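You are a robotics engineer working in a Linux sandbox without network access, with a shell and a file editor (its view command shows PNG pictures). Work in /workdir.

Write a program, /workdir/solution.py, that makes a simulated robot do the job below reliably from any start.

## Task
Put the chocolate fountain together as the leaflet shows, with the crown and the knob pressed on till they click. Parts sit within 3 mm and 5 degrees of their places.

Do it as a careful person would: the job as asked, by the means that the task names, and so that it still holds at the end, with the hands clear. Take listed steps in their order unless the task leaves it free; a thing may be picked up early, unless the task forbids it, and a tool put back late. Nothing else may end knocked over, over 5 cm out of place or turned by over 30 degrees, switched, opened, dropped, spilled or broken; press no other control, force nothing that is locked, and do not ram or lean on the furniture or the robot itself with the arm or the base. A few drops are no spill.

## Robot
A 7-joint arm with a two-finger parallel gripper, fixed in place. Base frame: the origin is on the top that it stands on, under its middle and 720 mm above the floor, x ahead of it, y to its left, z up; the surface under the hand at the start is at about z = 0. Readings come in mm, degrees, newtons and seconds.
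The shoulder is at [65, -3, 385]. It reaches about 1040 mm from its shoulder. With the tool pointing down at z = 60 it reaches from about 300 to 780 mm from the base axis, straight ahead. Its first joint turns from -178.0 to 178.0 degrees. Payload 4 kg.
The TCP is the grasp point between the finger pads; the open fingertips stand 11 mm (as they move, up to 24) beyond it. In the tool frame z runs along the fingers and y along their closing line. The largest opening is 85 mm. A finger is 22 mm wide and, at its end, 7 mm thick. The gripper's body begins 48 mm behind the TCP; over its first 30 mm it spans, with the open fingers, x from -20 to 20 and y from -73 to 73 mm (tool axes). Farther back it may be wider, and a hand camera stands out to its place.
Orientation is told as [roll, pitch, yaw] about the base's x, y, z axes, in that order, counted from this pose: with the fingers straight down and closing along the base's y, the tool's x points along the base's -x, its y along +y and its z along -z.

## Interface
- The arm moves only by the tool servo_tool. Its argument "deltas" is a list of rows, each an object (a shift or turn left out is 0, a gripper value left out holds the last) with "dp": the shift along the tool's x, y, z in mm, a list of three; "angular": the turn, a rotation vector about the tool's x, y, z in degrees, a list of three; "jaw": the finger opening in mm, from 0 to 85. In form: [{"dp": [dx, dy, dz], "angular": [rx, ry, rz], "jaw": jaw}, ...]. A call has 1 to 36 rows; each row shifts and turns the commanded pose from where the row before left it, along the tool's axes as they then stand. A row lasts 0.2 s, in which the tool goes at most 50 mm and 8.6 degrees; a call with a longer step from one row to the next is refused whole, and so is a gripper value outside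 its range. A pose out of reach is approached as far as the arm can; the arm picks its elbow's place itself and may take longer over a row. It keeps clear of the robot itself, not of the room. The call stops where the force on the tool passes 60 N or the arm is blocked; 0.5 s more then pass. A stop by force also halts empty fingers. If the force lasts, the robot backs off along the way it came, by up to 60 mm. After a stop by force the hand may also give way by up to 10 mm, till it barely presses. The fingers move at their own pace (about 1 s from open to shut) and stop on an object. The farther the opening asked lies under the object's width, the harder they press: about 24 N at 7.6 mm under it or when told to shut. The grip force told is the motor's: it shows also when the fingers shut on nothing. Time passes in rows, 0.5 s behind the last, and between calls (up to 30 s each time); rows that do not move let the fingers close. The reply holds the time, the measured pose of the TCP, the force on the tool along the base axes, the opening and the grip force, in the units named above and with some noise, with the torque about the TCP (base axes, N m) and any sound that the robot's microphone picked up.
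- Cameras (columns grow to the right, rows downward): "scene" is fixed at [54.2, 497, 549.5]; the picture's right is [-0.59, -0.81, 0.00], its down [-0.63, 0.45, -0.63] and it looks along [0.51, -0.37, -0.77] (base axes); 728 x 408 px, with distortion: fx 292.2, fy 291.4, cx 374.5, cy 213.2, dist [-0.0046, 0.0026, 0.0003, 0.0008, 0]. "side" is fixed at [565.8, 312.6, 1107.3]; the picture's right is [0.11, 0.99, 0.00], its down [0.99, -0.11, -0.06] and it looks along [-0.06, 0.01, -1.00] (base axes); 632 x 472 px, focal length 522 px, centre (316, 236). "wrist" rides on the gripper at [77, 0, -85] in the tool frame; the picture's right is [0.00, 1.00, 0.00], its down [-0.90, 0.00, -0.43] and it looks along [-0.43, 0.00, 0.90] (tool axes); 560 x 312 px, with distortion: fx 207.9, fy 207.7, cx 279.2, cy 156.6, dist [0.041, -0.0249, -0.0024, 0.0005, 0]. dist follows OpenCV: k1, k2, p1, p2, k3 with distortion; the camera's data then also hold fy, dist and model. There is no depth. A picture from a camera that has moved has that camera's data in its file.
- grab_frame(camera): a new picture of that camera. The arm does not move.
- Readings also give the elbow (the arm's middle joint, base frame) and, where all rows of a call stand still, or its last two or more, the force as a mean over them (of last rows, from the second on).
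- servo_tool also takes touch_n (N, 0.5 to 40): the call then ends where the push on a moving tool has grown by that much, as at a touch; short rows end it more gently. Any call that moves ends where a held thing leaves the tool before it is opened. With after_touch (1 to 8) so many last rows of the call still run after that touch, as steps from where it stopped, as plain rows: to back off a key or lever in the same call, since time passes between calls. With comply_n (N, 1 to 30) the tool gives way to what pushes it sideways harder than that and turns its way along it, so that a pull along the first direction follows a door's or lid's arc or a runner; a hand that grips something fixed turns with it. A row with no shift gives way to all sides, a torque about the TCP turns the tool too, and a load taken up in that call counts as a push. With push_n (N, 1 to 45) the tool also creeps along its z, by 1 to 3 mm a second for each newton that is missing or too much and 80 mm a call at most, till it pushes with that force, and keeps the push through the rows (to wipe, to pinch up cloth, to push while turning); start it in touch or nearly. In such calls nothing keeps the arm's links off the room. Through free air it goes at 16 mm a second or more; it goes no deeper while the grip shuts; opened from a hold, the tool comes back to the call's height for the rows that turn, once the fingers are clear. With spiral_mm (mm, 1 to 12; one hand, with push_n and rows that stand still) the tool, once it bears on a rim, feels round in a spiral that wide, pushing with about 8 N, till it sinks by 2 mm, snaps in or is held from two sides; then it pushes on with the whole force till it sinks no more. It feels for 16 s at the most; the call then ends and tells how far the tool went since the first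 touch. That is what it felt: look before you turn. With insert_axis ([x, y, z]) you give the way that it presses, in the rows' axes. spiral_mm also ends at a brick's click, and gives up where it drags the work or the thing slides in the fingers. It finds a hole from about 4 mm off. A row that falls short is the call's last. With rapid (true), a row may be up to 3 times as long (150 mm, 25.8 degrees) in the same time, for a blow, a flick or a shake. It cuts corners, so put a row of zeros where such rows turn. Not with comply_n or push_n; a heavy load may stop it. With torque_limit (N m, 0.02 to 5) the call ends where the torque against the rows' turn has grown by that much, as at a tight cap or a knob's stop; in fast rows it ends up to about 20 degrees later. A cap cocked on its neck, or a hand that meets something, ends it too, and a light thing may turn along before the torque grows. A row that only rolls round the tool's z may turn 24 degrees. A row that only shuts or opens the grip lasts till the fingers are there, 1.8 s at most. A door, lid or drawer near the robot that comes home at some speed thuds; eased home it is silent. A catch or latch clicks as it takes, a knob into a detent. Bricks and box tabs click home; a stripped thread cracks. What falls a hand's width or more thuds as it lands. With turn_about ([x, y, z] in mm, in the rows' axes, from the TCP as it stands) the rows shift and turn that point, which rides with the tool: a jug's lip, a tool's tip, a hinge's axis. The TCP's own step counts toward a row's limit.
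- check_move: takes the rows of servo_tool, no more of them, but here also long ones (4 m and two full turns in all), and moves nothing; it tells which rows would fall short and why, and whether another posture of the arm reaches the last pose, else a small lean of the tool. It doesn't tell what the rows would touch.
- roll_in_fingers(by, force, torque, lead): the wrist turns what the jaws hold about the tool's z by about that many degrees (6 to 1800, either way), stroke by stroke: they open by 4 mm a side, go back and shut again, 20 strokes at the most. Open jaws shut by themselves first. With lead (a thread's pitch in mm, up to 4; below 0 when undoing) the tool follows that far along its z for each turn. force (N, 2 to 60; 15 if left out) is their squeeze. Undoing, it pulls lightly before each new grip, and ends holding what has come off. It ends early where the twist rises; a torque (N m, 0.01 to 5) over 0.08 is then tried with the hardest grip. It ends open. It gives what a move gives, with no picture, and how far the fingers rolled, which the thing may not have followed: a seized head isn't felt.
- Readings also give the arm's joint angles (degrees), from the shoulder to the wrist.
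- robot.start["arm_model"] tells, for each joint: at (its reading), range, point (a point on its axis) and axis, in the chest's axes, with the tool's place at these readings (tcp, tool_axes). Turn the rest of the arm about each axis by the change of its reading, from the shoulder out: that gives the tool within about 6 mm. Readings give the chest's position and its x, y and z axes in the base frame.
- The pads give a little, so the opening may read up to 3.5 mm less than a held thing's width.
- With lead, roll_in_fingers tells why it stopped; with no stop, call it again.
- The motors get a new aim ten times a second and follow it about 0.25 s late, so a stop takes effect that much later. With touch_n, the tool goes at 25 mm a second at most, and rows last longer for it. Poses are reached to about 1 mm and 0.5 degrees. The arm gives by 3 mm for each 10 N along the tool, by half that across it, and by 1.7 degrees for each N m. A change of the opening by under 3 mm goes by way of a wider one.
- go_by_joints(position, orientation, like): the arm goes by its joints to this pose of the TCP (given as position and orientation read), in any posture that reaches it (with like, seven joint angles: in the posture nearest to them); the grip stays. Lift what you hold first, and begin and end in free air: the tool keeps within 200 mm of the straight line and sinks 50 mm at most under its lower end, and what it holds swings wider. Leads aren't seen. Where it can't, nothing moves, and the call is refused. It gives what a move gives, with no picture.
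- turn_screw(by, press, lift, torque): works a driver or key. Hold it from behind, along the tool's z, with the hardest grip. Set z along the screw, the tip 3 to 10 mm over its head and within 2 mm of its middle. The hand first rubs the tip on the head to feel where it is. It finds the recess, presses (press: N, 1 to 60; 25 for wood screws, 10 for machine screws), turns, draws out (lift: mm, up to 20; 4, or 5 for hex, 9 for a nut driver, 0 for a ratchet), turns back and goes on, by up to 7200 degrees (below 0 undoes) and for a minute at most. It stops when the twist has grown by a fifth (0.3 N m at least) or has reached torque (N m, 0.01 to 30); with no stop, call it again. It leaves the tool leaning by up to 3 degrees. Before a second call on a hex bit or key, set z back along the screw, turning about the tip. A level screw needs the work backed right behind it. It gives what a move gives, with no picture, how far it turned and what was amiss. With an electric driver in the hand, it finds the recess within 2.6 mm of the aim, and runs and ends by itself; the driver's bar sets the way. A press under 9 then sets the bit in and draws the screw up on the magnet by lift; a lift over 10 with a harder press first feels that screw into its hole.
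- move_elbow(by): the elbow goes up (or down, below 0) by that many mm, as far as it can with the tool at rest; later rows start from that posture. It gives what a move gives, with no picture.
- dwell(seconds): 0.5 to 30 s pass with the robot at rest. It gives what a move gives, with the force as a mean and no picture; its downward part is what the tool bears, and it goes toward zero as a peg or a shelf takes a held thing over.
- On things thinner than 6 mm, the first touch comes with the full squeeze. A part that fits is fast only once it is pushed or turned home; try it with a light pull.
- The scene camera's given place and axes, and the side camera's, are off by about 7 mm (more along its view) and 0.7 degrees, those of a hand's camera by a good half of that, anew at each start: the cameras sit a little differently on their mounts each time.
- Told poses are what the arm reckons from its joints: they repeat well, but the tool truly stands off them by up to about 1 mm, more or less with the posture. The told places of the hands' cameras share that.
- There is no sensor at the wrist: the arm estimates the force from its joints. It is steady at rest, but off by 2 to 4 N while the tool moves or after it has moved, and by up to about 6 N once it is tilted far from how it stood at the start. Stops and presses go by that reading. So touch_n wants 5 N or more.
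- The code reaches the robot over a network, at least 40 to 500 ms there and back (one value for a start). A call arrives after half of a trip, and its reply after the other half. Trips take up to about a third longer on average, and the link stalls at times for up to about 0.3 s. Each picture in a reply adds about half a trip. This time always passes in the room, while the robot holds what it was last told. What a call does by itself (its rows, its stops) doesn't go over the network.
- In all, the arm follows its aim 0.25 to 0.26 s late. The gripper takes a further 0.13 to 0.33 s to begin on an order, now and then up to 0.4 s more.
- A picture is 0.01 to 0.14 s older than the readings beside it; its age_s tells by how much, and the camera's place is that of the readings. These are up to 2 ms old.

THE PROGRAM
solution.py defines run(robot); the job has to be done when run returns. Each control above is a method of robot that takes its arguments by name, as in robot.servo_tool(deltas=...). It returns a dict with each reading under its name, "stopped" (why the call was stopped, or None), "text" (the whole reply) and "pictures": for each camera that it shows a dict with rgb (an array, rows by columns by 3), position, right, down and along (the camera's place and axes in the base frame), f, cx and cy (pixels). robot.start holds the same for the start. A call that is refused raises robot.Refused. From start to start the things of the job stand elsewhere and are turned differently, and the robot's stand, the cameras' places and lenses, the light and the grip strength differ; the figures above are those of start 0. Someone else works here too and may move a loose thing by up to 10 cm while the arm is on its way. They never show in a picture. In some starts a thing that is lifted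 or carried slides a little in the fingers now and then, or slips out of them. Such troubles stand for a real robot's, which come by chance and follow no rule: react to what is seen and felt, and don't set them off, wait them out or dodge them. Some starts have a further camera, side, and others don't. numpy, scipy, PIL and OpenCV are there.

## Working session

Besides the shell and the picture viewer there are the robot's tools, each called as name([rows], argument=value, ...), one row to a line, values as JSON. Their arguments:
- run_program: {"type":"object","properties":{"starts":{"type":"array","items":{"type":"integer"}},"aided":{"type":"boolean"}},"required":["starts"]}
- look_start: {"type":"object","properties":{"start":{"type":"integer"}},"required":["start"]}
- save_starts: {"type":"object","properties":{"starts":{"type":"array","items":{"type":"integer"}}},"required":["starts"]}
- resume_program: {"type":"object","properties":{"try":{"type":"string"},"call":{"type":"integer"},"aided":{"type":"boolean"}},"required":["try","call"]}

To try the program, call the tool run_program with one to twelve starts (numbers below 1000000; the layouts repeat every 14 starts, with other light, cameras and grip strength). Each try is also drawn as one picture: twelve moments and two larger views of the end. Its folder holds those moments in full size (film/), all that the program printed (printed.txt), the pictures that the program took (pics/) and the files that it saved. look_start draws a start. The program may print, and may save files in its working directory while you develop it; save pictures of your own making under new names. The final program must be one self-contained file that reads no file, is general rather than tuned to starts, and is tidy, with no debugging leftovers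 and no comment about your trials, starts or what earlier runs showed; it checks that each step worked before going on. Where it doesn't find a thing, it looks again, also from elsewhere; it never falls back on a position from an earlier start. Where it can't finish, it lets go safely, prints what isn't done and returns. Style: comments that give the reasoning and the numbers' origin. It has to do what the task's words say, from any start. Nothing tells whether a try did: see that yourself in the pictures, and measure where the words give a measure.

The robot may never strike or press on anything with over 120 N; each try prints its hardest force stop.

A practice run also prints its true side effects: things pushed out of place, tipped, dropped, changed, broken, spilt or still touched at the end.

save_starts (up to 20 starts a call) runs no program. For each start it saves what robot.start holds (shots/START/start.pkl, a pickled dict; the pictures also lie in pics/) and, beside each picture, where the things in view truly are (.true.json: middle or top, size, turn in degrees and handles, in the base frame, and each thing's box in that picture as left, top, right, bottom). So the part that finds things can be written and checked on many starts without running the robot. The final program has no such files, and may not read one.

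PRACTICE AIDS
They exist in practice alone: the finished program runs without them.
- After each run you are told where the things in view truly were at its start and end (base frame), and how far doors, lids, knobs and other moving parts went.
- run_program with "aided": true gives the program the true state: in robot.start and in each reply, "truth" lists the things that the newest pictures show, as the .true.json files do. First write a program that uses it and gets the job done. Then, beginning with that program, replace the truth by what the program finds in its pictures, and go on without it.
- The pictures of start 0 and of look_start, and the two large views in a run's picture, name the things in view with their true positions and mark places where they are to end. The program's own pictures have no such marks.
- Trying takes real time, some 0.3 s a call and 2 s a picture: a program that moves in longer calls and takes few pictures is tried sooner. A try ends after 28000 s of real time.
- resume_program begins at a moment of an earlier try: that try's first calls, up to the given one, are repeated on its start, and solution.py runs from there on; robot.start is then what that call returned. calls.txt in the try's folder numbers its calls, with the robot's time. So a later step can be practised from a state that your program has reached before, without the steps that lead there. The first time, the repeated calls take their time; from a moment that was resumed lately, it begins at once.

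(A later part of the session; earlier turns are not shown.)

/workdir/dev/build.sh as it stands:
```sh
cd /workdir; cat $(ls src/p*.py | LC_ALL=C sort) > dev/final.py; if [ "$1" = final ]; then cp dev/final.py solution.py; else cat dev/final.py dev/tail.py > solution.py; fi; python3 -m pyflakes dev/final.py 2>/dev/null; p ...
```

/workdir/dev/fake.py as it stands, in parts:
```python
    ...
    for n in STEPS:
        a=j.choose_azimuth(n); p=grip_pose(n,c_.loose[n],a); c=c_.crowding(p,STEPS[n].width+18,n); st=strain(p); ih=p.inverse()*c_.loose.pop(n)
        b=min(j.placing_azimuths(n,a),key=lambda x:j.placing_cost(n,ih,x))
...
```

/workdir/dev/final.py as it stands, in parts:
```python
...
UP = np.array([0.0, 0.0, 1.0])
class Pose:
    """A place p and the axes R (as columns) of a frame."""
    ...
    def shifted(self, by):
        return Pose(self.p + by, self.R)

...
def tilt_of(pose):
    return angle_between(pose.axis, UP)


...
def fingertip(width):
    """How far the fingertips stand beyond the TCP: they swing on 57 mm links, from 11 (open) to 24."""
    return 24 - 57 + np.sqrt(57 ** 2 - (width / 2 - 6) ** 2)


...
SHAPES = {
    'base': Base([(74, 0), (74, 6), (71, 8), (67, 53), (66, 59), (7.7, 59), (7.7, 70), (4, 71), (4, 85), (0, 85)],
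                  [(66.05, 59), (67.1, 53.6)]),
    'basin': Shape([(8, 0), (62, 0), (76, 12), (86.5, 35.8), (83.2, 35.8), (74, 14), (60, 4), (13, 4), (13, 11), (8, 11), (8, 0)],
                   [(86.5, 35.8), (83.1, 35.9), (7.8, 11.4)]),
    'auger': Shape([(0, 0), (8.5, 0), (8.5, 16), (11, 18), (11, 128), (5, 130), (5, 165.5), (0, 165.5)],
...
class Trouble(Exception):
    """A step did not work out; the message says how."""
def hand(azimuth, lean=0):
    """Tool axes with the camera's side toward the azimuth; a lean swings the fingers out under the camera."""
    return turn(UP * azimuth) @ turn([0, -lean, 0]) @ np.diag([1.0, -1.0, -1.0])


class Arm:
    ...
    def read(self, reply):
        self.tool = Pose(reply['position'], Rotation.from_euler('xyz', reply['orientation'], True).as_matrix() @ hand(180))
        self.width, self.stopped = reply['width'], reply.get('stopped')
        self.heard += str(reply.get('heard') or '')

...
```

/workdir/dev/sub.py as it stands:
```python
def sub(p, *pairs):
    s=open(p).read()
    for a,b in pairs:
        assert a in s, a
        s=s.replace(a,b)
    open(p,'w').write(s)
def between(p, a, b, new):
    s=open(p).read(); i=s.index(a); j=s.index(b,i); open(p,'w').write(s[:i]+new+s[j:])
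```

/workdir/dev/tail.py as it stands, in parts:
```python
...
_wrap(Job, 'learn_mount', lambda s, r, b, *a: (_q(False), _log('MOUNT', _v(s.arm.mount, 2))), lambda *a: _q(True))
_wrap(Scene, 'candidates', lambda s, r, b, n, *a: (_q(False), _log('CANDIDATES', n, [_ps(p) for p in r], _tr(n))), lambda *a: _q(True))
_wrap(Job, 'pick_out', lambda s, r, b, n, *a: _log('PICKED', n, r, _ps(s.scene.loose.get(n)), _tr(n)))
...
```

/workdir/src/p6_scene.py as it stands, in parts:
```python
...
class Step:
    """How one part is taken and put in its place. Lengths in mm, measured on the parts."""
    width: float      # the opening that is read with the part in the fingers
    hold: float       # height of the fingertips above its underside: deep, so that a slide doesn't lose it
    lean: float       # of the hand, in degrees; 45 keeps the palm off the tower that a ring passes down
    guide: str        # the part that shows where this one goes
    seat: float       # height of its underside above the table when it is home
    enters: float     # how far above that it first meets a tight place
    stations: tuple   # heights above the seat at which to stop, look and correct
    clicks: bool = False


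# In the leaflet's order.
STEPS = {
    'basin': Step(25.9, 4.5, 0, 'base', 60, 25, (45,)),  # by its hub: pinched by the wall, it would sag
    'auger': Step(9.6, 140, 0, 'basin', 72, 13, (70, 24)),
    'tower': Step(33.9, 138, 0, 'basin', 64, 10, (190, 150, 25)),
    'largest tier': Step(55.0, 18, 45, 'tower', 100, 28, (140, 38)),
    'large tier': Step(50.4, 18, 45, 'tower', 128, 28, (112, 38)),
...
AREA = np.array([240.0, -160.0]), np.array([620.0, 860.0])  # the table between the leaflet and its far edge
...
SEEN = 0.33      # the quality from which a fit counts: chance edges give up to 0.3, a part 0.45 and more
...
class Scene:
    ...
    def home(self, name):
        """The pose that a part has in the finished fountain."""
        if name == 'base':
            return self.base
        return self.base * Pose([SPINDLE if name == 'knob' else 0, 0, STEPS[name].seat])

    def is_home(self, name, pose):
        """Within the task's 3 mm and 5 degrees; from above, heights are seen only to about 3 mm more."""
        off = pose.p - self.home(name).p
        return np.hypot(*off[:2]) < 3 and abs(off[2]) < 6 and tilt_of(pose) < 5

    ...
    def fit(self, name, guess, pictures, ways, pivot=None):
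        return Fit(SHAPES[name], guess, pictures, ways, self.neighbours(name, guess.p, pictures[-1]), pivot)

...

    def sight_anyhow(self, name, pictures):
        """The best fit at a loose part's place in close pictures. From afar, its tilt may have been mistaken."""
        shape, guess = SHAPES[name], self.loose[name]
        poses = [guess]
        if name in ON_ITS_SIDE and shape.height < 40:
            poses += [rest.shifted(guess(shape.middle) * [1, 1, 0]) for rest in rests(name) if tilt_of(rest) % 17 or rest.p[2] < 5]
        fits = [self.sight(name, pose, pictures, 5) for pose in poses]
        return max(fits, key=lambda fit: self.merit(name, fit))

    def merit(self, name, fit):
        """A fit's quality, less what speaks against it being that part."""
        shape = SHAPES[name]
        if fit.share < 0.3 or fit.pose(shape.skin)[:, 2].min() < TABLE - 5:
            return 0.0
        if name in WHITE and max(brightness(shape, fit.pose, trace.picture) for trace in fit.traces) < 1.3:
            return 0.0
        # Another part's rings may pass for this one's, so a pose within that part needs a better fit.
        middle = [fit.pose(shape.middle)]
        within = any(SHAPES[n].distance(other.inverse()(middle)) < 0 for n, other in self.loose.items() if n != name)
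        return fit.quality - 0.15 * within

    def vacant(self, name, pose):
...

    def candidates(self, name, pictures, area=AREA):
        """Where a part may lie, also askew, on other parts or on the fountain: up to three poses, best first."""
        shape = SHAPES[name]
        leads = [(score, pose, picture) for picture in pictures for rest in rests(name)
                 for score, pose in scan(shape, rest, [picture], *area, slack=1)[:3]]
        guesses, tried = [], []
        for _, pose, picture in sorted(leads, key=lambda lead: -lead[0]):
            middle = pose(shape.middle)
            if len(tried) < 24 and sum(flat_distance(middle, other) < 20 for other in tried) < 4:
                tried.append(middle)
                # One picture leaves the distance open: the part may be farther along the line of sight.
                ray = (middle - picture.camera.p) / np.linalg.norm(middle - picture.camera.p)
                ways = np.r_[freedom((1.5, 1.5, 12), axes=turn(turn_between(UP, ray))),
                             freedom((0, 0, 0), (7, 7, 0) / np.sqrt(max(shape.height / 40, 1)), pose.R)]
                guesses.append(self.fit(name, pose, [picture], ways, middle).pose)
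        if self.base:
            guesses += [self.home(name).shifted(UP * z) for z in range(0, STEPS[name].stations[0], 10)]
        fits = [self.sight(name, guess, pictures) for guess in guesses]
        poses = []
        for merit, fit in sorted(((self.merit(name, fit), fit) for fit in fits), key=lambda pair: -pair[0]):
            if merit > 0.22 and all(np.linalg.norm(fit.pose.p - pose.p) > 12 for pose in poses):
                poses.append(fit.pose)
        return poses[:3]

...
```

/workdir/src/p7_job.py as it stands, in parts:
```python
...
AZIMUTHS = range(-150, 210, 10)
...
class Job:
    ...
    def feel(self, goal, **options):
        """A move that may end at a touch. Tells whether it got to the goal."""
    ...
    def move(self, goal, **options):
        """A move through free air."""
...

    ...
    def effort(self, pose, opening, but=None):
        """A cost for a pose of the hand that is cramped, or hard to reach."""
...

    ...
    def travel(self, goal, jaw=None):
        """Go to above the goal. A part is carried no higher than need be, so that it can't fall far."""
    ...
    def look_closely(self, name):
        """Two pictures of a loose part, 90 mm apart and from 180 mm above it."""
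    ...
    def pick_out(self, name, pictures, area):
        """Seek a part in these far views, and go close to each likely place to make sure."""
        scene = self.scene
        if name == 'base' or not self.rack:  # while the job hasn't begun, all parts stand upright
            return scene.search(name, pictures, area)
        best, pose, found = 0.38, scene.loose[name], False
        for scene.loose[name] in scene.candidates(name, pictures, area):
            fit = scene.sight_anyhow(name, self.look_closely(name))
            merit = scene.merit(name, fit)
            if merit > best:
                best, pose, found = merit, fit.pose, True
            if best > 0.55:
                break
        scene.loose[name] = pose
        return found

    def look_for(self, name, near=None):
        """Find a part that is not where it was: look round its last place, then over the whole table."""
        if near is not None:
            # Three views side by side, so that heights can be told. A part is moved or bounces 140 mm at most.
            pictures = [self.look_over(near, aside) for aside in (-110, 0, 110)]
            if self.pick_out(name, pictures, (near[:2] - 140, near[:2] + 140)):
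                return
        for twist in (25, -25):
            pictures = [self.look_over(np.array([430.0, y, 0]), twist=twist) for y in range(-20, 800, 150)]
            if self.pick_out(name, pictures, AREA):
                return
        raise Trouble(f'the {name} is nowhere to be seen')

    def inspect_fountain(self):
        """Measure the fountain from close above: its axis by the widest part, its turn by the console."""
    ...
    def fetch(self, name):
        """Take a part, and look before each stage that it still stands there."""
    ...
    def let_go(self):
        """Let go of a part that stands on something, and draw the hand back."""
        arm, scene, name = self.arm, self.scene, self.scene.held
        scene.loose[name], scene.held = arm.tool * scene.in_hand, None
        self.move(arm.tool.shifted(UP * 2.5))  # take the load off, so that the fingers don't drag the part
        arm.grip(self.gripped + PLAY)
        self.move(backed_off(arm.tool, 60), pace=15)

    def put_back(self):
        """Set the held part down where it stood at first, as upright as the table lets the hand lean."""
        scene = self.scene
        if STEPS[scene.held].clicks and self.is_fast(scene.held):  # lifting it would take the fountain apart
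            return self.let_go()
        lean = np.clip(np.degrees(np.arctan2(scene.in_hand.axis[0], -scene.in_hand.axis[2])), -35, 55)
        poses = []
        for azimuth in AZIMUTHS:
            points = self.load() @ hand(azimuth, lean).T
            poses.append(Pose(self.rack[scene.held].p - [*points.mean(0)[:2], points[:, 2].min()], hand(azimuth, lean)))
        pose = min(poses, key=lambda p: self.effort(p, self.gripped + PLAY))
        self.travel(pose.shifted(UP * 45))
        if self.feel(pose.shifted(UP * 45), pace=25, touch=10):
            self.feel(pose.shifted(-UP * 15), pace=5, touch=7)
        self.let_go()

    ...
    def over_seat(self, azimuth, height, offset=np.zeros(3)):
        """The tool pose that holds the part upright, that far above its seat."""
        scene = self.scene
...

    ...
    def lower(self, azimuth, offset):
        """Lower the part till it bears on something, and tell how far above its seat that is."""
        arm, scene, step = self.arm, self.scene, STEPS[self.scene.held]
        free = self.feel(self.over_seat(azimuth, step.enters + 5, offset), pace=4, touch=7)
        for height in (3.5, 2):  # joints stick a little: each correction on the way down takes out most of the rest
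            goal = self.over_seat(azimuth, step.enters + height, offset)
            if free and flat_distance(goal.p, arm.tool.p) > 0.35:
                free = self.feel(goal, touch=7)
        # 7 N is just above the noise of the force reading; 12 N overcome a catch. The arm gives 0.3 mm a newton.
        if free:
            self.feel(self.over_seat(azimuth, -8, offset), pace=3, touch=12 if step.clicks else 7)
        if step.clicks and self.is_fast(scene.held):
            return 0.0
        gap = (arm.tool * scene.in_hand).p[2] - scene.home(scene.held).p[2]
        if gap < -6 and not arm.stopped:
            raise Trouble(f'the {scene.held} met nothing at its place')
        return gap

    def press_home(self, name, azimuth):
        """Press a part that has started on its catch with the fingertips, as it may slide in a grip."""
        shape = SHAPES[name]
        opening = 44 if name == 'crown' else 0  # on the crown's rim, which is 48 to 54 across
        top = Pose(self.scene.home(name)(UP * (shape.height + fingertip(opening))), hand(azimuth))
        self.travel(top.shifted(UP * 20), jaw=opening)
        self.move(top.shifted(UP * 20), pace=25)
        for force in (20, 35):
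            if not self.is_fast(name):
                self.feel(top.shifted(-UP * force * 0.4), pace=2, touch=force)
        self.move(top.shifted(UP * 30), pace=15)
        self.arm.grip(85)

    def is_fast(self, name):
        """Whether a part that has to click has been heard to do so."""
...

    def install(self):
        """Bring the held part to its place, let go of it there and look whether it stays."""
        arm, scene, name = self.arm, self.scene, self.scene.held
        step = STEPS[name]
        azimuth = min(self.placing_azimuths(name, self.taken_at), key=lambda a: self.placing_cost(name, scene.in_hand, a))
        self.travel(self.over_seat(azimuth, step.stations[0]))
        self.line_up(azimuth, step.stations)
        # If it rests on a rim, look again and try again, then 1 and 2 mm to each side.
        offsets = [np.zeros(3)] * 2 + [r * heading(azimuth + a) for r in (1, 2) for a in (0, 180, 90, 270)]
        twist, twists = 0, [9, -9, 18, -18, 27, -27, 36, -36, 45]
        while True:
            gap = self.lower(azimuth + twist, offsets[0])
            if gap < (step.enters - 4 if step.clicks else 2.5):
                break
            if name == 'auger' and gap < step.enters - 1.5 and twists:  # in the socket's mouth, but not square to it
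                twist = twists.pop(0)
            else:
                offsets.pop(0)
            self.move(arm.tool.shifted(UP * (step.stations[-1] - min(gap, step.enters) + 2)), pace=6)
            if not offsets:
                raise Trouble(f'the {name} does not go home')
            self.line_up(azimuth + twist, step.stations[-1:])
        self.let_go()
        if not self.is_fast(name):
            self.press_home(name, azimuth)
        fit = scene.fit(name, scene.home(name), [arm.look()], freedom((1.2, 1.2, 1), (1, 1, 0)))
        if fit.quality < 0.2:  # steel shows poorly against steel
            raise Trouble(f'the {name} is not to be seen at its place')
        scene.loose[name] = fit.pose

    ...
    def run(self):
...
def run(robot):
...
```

```bash
cd /workdir && cat > /tmp/e2.py <<'EOF'
exec(open('/workdir/dev/sub.py').read())
J='/workdir/src/p7_job.py'; S='/workdir/src/p6_scene.py'
between(S,'    def sight_anyhow','    def merit(','')
sub(S,
 ('''    def candidates(self, name, pictures, area=AREA):
        """Where a part may lie, also askew, on other parts or on the fountain: up to three poses, best first."""''',
  '''    def candidates(self, name, pictures, area):
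        """Where a part may lie, also askew, on other parts or on the fountain: up to three merits and poses."""'''),
 ('guesses, tried = [], []','guesses, tried = [self.loose[name]], []'),
 ('''        if self.base:
            guesses += [self.home(name).shifted(UP * z) for z in range(0, STEPS[name].stations[0], 10)]
''','''        guesses += [self.home(name).shifted(UP * z) for z in range(0, STEPS[name].stations[0], 10)]
'''),
 ('''        poses = []
        for merit''','''        found = []
        for merit'''),
 ('''for pose in poses):
                poses.append(fit.pose)
        return poses[:3]''','''for _, pose in found):
                found.append((merit, fit.pose))
        return found[:3]'''),
 ('''        return fit.quality - 0.15 * within
''','''        return fit.quality - 0.15 * within - 0.1 * (tilt_of(fit.pose) > 150)  # few falls end upside down
'''),
)
between(J,'        best, pose, found = 0.38','    def look_for(','''        best = 0, scene.loose[name]
        for _, guess in scene.candidates(name, pictures, area):
            scene.loose[name], middle = guess, guess(SHAPES[name].middle)[:2]
            found = scene.candidates(name, self.look_closely(name), (middle - 20, middle + 20))
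            best = max([best, *(pair for pair in found if pair[0] > SEEN + 0.05)], key=lambda pair: pair[0])
            if best[0] > 0.55:
                break
        merit, scene.loose[name] = best
        return merit > 0

''')
between(J,'        # 7 N is just above','    def press_home','''        # 7 N is just above the noise of the force reading. The arm gives 0.3 mm a newton, so aim 8 mm too deep.
        goal = self.over_seat(azimuth, -8, offset)
        if free and self.feel(goal, pace=3, touch=7) and not (step.clicks and self.is_fast(name)):
            raise Trouble(f'the {name} met nothing at its place')
        gap = (arm.tool * scene.in_hand).p[2] - scene.home(name).p[2]
        if gap < step.within and not self.is_fast(name):  # it rests on its catch
            self.feel(goal, pace=2, touch=14)
        return gap

''')
sub(J,
 ('''        arm, scene, step = self.arm, self.scene, STEPS[self.scene.held]
        free =''','''        arm, scene, name = self.arm, self.scene, self.scene.held
        step = STEPS[name]
        free ='''),
 ('if gap < (step.enters - 4 if step.clicks else 2.5):','if gap < step.within or (step.clicks and self.is_fast(name)):'),
)
sub(S,
 ('''    clicks: bool = False
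''','''    clicks: bool = False

    @property
    def within(self):
        """How far above its seat a part that is on may come to rest: a catch holds it up by about 2 mm."""
        return 4.5 if self.clicks else 2.5
'''))
EOF
python3 /tmp/e2.py && sed -i "s/\[_ps(p) for p in r\]/[f'{m:.2f} ' + _ps(p) for m, p in r]/" dev/tail.py && bash dev/build.sh && sed -i 's/a=j.choose_azimuth(n); p=grip_pose(n,c_.loose\[n\],a)/a,l=j.choose_way(n); p=grip_pose(n,c_.loose[n],a,l)/' dev/fake.py && python3 dev/fake.py; sed -n '/def lower/,$p' src/p7_job.py
```

```text
1257 dev/final.py
0 10(0,0)>40(59)h138e319 120(0,9)>80(262)h290e298 60(0,0)>80(136)h291e298 40(0,1)>20(103)h291e296 110(5,5)>20(31)h292e296 40(0,4)>20(10)h336e263 20(0,0)>-10(140)h137e554 1.5
1 10(0,0)>20(62)h138e317 140(0,15)>40(253)h290e300 60(0,0)>40(127)h291e300 30(1,2)>50(94)h291e294 90(1,1)>50(22)h292e294 40(0,4)>50(0)h236e260 20(0,0)>-30(146)h137e548 1.5
2 10(0,0)>30(60)h138e318 130(0,11)>30(255)h290e302 60(0,0)>30(129)h291e302 30(0,2)>30(96)h291e301 100(1,3)>60(23)h292e293 40(0,4)>50(0)h236e261 20(0,0)>-20(143)h137e549 1.3
3 10(0,0)>40(59)h138e314 130(0,11)>40(253)h290e296 60(0,0)>40(128)h291e296 40(0,1)>40(94)h291e296 100(3,3)>50(22)h292e292 50(0,6)>50(0)h196e262 20(0,0)>0(139)h137e538 1.4
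4 10(0,0)>20(62)h138e308 150(39,25)>50(252)h290e296 60(0,0)>50(127)h291e296 10(0,6)>50(93)h291e295 100(1,3)>50(22)h292e296 40(0,5)>50(0)h256e260 20(0,0)>-30(146)h137e535 1.3
5 10(0,0)>30(61)h138e319 150(215,19)>50(252)h290e302 60(0,0)>50(126)h291e302 10(1,6)>50(93)h291e301 120(13,7)>50(22)h292e302 40(0,4)>50(0)h276e264 20(0,0)>-20(145)h137e554 1.3
6 10(0,0)>30(61)h138e315 150(7,26)>50(252)h290e314 60(0,0)>50(126)h291e314 10(0,6)>50(93)h291e314 110(0,4)>50(22)h292e314 40(0,4)>50(0)h236e261 20(0,0)>-10(142)h137e549 1.3
7 10(0,0)>70(62)h138e310 120(0,9)>80(263)h290e318 60(0,0)>20(134)h291e297 40(0,1)>20(101)h291e297 100(1,3)>20(29)h292e298 40(0,4)>70(6)h196e261 20(0,0)>30(135)h137e543 1.3
8 10(0,0)>50(59)h138e314 150(0,27)>60(254)h290e297 60(0,0)>60(128)h291e296 30(0,2)>60(95)h291e296 110(5,5)>60(23)h292e296 40(0,4)>50(0)h236e261 20(0,0)>10(138)h137e549 1.3
9 10(0,0)>60(60)h138e308 110(0,6)>80(263)h290e298 60(0,0)>80(137)h291e298 40(0,1)>80(104)h291e298 90(1,1)>20(32)h292e290 40(0,5)>20(9)h356e273 20(0,0)>20(136)h137e541 1.4
10 10(0,0)>60(59)h138e319 120(1,9)>30(254)h290e301 60(0,0)>30(128)h291e300 50(0,0)>30(95)h291e300 100(0,3)>50(23)h292e290 40(0,4)>40(0)h236e262 20(0,0)>20(137)h137e553 1.7
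11 10(0,0)>40(60)h138e305 160(456,86)>70(256)h290e299 60(0,0)>70(130)h291e299 10(0,6)>70(97)h291e299 120(9,7)>70(25)h292e299 40(0,7)>60(1)h276e264 20(0,0)>0(139)h137e540 1.4
12 10(0,0)>20(62)h138e307 60(46,0)>50(252)h290e324 60(0,0)>50(126)h291e324 0(0,8)>50(93)h291e324 90(2,1)>50(22)h292e324 40(0,4)>50(0)h216e260 20(0,0)>-30(146)h137e539 1.3
13 10(0,0)>40(59)h138e308 120(1,9)>80(262)h290e301 60(0,0)>80(136)h291e301 50(0,0)>20(102)h291e297 120(11,7)>20(31)h292e297 50(0,7)>20(9)h356e273 20(0,0)>0(139)h137e530 1.4
    def lower(self, azimuth, offset):
        """Lower the part till it bears on something, and tell how far above its seat that is."""
        arm, scene, name = self.arm, self.scene, self.scene.held
        step = STEPS[name]
        free = self.feel(self.over_seat(azimuth, step.enters + 5, offset), pace=4, touch=7)
        for height in (3.5, 2):  # joints stick a little: each correction on the way down takes out most of the rest
            goal = self.over_seat(azimuth, step.enters + height, offset)
            if free and flat_distance(goal.p, arm.tool.p) > 0.35:
                free = self.feel(goal, touch=7)
        # 7 N is just above the noise of the force reading. The arm gives 0.3 mm a newton, so aim 8 mm too deep.
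        goal = self.over_seat(azimuth, -8, offset)
        if free and self.feel(goal, pace=3, touch=7) and not (step.clicks and self.is_fast(name)):
            raise Trouble(f'the {name} met nothing at its place')
        gap = (arm.tool * scene.in_hand).p[2] - scene.home(name).p[2]
        if gap < step.within and not self.is_fast(name):  # it rests on its catch
            self.feel(goal, pace=2, touch=14)
        return gap

    def press_home(self, name, azimuth):
        """Press a part that has started on its catch with the fingertips, as it may slide in a grip."""
        shape = SHAPES[name]
        opening = 44 if name == 'crown' else 0  # on the crown's rim, which is 48 to 54 across
        top = Pose(self.scene.home(name)(UP * (shape.height + fingertip(opening))), hand(azimuth))
        self.travel(top.shifted(UP * 20), jaw=opening)
        self.move(top.shifted(UP * 20), pace=25)
        for force in (20, 35):
            if not self.is_fast(name):
                self.feel(top.shifted(-UP * force * 0.4), pace=2, touch=force)
        self.move(top.shifted(UP * 30), pace=15)
        self.arm.grip(85)

    def is_fast(self, name):
        """Whether a part that has to click has been heard to do so."""
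        return not STEPS[name].clicks or 'snap' in self.arm.heard or 'click' in self.arm.heard

    def install(self):
        """Bring the held part to its place, let go of it there and look whether it stays."""
        arm, scene, name = self.arm, self.scene, self.scene.held
        step = STEPS[name]
        azimuth = min(self.placing_azimuths(name, self.taken_at), key=lambda a: self.placing_cost(name, scene.in_hand, a))
        self.travel(self.over_seat(azimuth, step.stations[0]))
        self.line_up(azimuth, step.stations)
        # If it rests on a rim, look again and try again, then 1 and 2 mm to each side.
        offsets = [np.zeros(3)] * 2 + [r * heading(azimuth + a) for r in (1, 2) for a in (0, 180, 90, 270)]
        twist, twists = 0, [9, -9, 18, -18, 27, -27, 36, -36, 45]
        while True:
            gap = self.lower(azimuth + twist, offsets[0])
            if gap < step.within or (step.clicks and self.is_fast(name)):
                break
            if name == 'auger' and gap < step.enters - 1.5 and twists:  # in the socket's mouth, but not square to it
                twist = twists.pop(0)
            else:
                offsets.pop(0)
            self.move(arm.tool.shifted(UP * (step.stations[-1] - min(gap, step.enters) + 2)), pace=6)
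            if not offsets:
                raise Trouble(f'the {name} does not go home')
            self.line_up(azimuth + twist, step.stations[-1:])
        self.let_go()
        if not self.is_fast(name):
            self.press_home(name, azimuth)
        fit = scene.fit(name, scene.home(name), [arm.look()], freedom((1.2, 1.2, 1), (1, 1, 0)))
        if fit.quality < 0.2:  # steel shows poorly against steel
            raise Trouble(f'the {name} is not to be seen at its place')
        scene.loose[name] = fit.pose

    def fit_part(self, name):
        """Fit one part. After a mishap, find out anew where the fountain and the part are, and try again."""
        scene = self.scene
        self.arm.heard, reason = '', None
        for _ in range(8):
            try:
                if reason:
                    if scene.held not in (None, 'auger'):  # the auger hides nothing, and can't stand by itself
                        self.put_back()
                    self.inspect_fountain()
                    if not scene.held:
                        self.look_for(name, scene.loose[name].p)
                if scene.held or not (scene.is_home(name, scene.loose[name]) and self.is_fast(name)):
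                    if not scene.held:
                        self.fetch(name)
                    self.install()
                if scene.is_home(name, scene.loose[name]):
                    del scene.loose[name]
                    scene.built.append(name)
                    return
                raise Trouble(f'the {name} does not sit right')
            except self.mishaps as mishap:
                reason = mishap
                print(f'{name}: {mishap}')
        raise Trouble(reason)

    def run(self):
        try:
            self.survey()
            self.inspect_fountain()
            for name in STEPS:
                self.fit_part(name)
        except self.mishaps as mishap:
            print(f'Giving up: {mishap}. Not fitted:', ', '.join(n for n in STEPS if n not in self.scene.built))
        try:
            if self.scene.held:
                self.put_back()
            self.move(self.raised(self.arm.tool))
        except self.mishaps as mishap:
            self.arm.grip(85)
            print(f'The hand is not clear: {mishap}')


def run(robot):
    Job(robot).run()
```

```bash
cd /workdir && cat > /tmp/e3.py <<'EOF'
exec(open('/workdir/dev/sub.py').read())
J='/workdir/src/p7_job.py'; S='/workdir/src/p6_scene.py'
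sub(J,
 ("if STEPS[scene.held].clicks and self.is_fast(scene.held):", "if self.has_clicked(scene.held):"),
 ("and not (step.clicks and self.is_fast(name)):", "and not self.has_clicked(name):"),
 ("if gap < step.within and not self.is_fast(name):", "if step.clicks and gap < step.within and not self.has_clicked(name):"),
 ("if gap < step.within or (step.clicks and self.is_fast(name)):", "if gap < step.within or self.has_clicked(name):"),
 ('''        if not self.is_fast(name):
            self.press_home(name, azimuth)
''',''))
between(J,'    def press_home','    def install','''    def has_clicked(self, name):
        return STEPS[name].clicks and ('snap' in self.arm.heard or 'click' in self.arm.heard)

''')
between(J,'    def fit_part','    def run(self)','''    def press_home(self, name):
        """Press a part over its catch with the fingertips: that takes more force than a weak grip passes on."""
        opening = 44 if name == 'crown' else 0  # on the crown's rim, which is 48 to 54 across; on the knob's middle
        top = self.scene.home(name)(UP * (SHAPES[name].height + fingertip(opening)))
        pose = min((Pose(top, hand(azimuth)) for azimuth in AZIMUTHS), key=lambda p: self.effort(p, opening, name))
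        self.travel(pose, jaw=opening)
        self.move(pose.shifted(UP * 15), pace=25)
        for force in (20, 35):
            if not self.has_clicked(name):
                self.feel(pose.shifted(-UP * force * 0.4), pace=2, touch=force)
        self.move(pose.shifted(UP * 30), pace=15)
        if not self.has_clicked(name):
            raise Trouble(f'the {name} does not click')

    def attempt(self, name, again):
        """One try at fitting a part. After a mishap, first find out anew where the fountain and the part are."""
        scene = self.scene
        if again:
            if scene.held not in (None, 'auger'):  # the auger hides nothing, and can't stand by itself
                self.put_back()
            if self.has_clicked(name):
                return
            self.inspect_fountain()
            if not scene.held:
                self.look_for(name, scene.loose[name].p)
        if not scene.held and not scene.is_home(name, scene.loose[name]):
            self.fetch(name)
        if scene.held:
            self.install()
        if not self.has_clicked(name):
            if not scene.is_home(name, scene.loose[name]):
                raise Trouble(f'the {name} does not sit right')
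            if STEPS[name].clicks:
                self.press_home(name)

    def fit_part(self, name):
        self.arm.heard = ''
        for count in range(8):
            try:
                self.attempt(name, again=count > 0)
            except self.mishaps as mishap:
                print(f'{name}: {mishap}')
            else:
                del self.scene.loose[name]
                self.scene.built.append(name)
                return
        raise Trouble(f'the {name} could not be fitted')

''')
EOF
python3 /tmp/e3.py && bash dev/build.sh
```

```text
1263 dev/final.py
```

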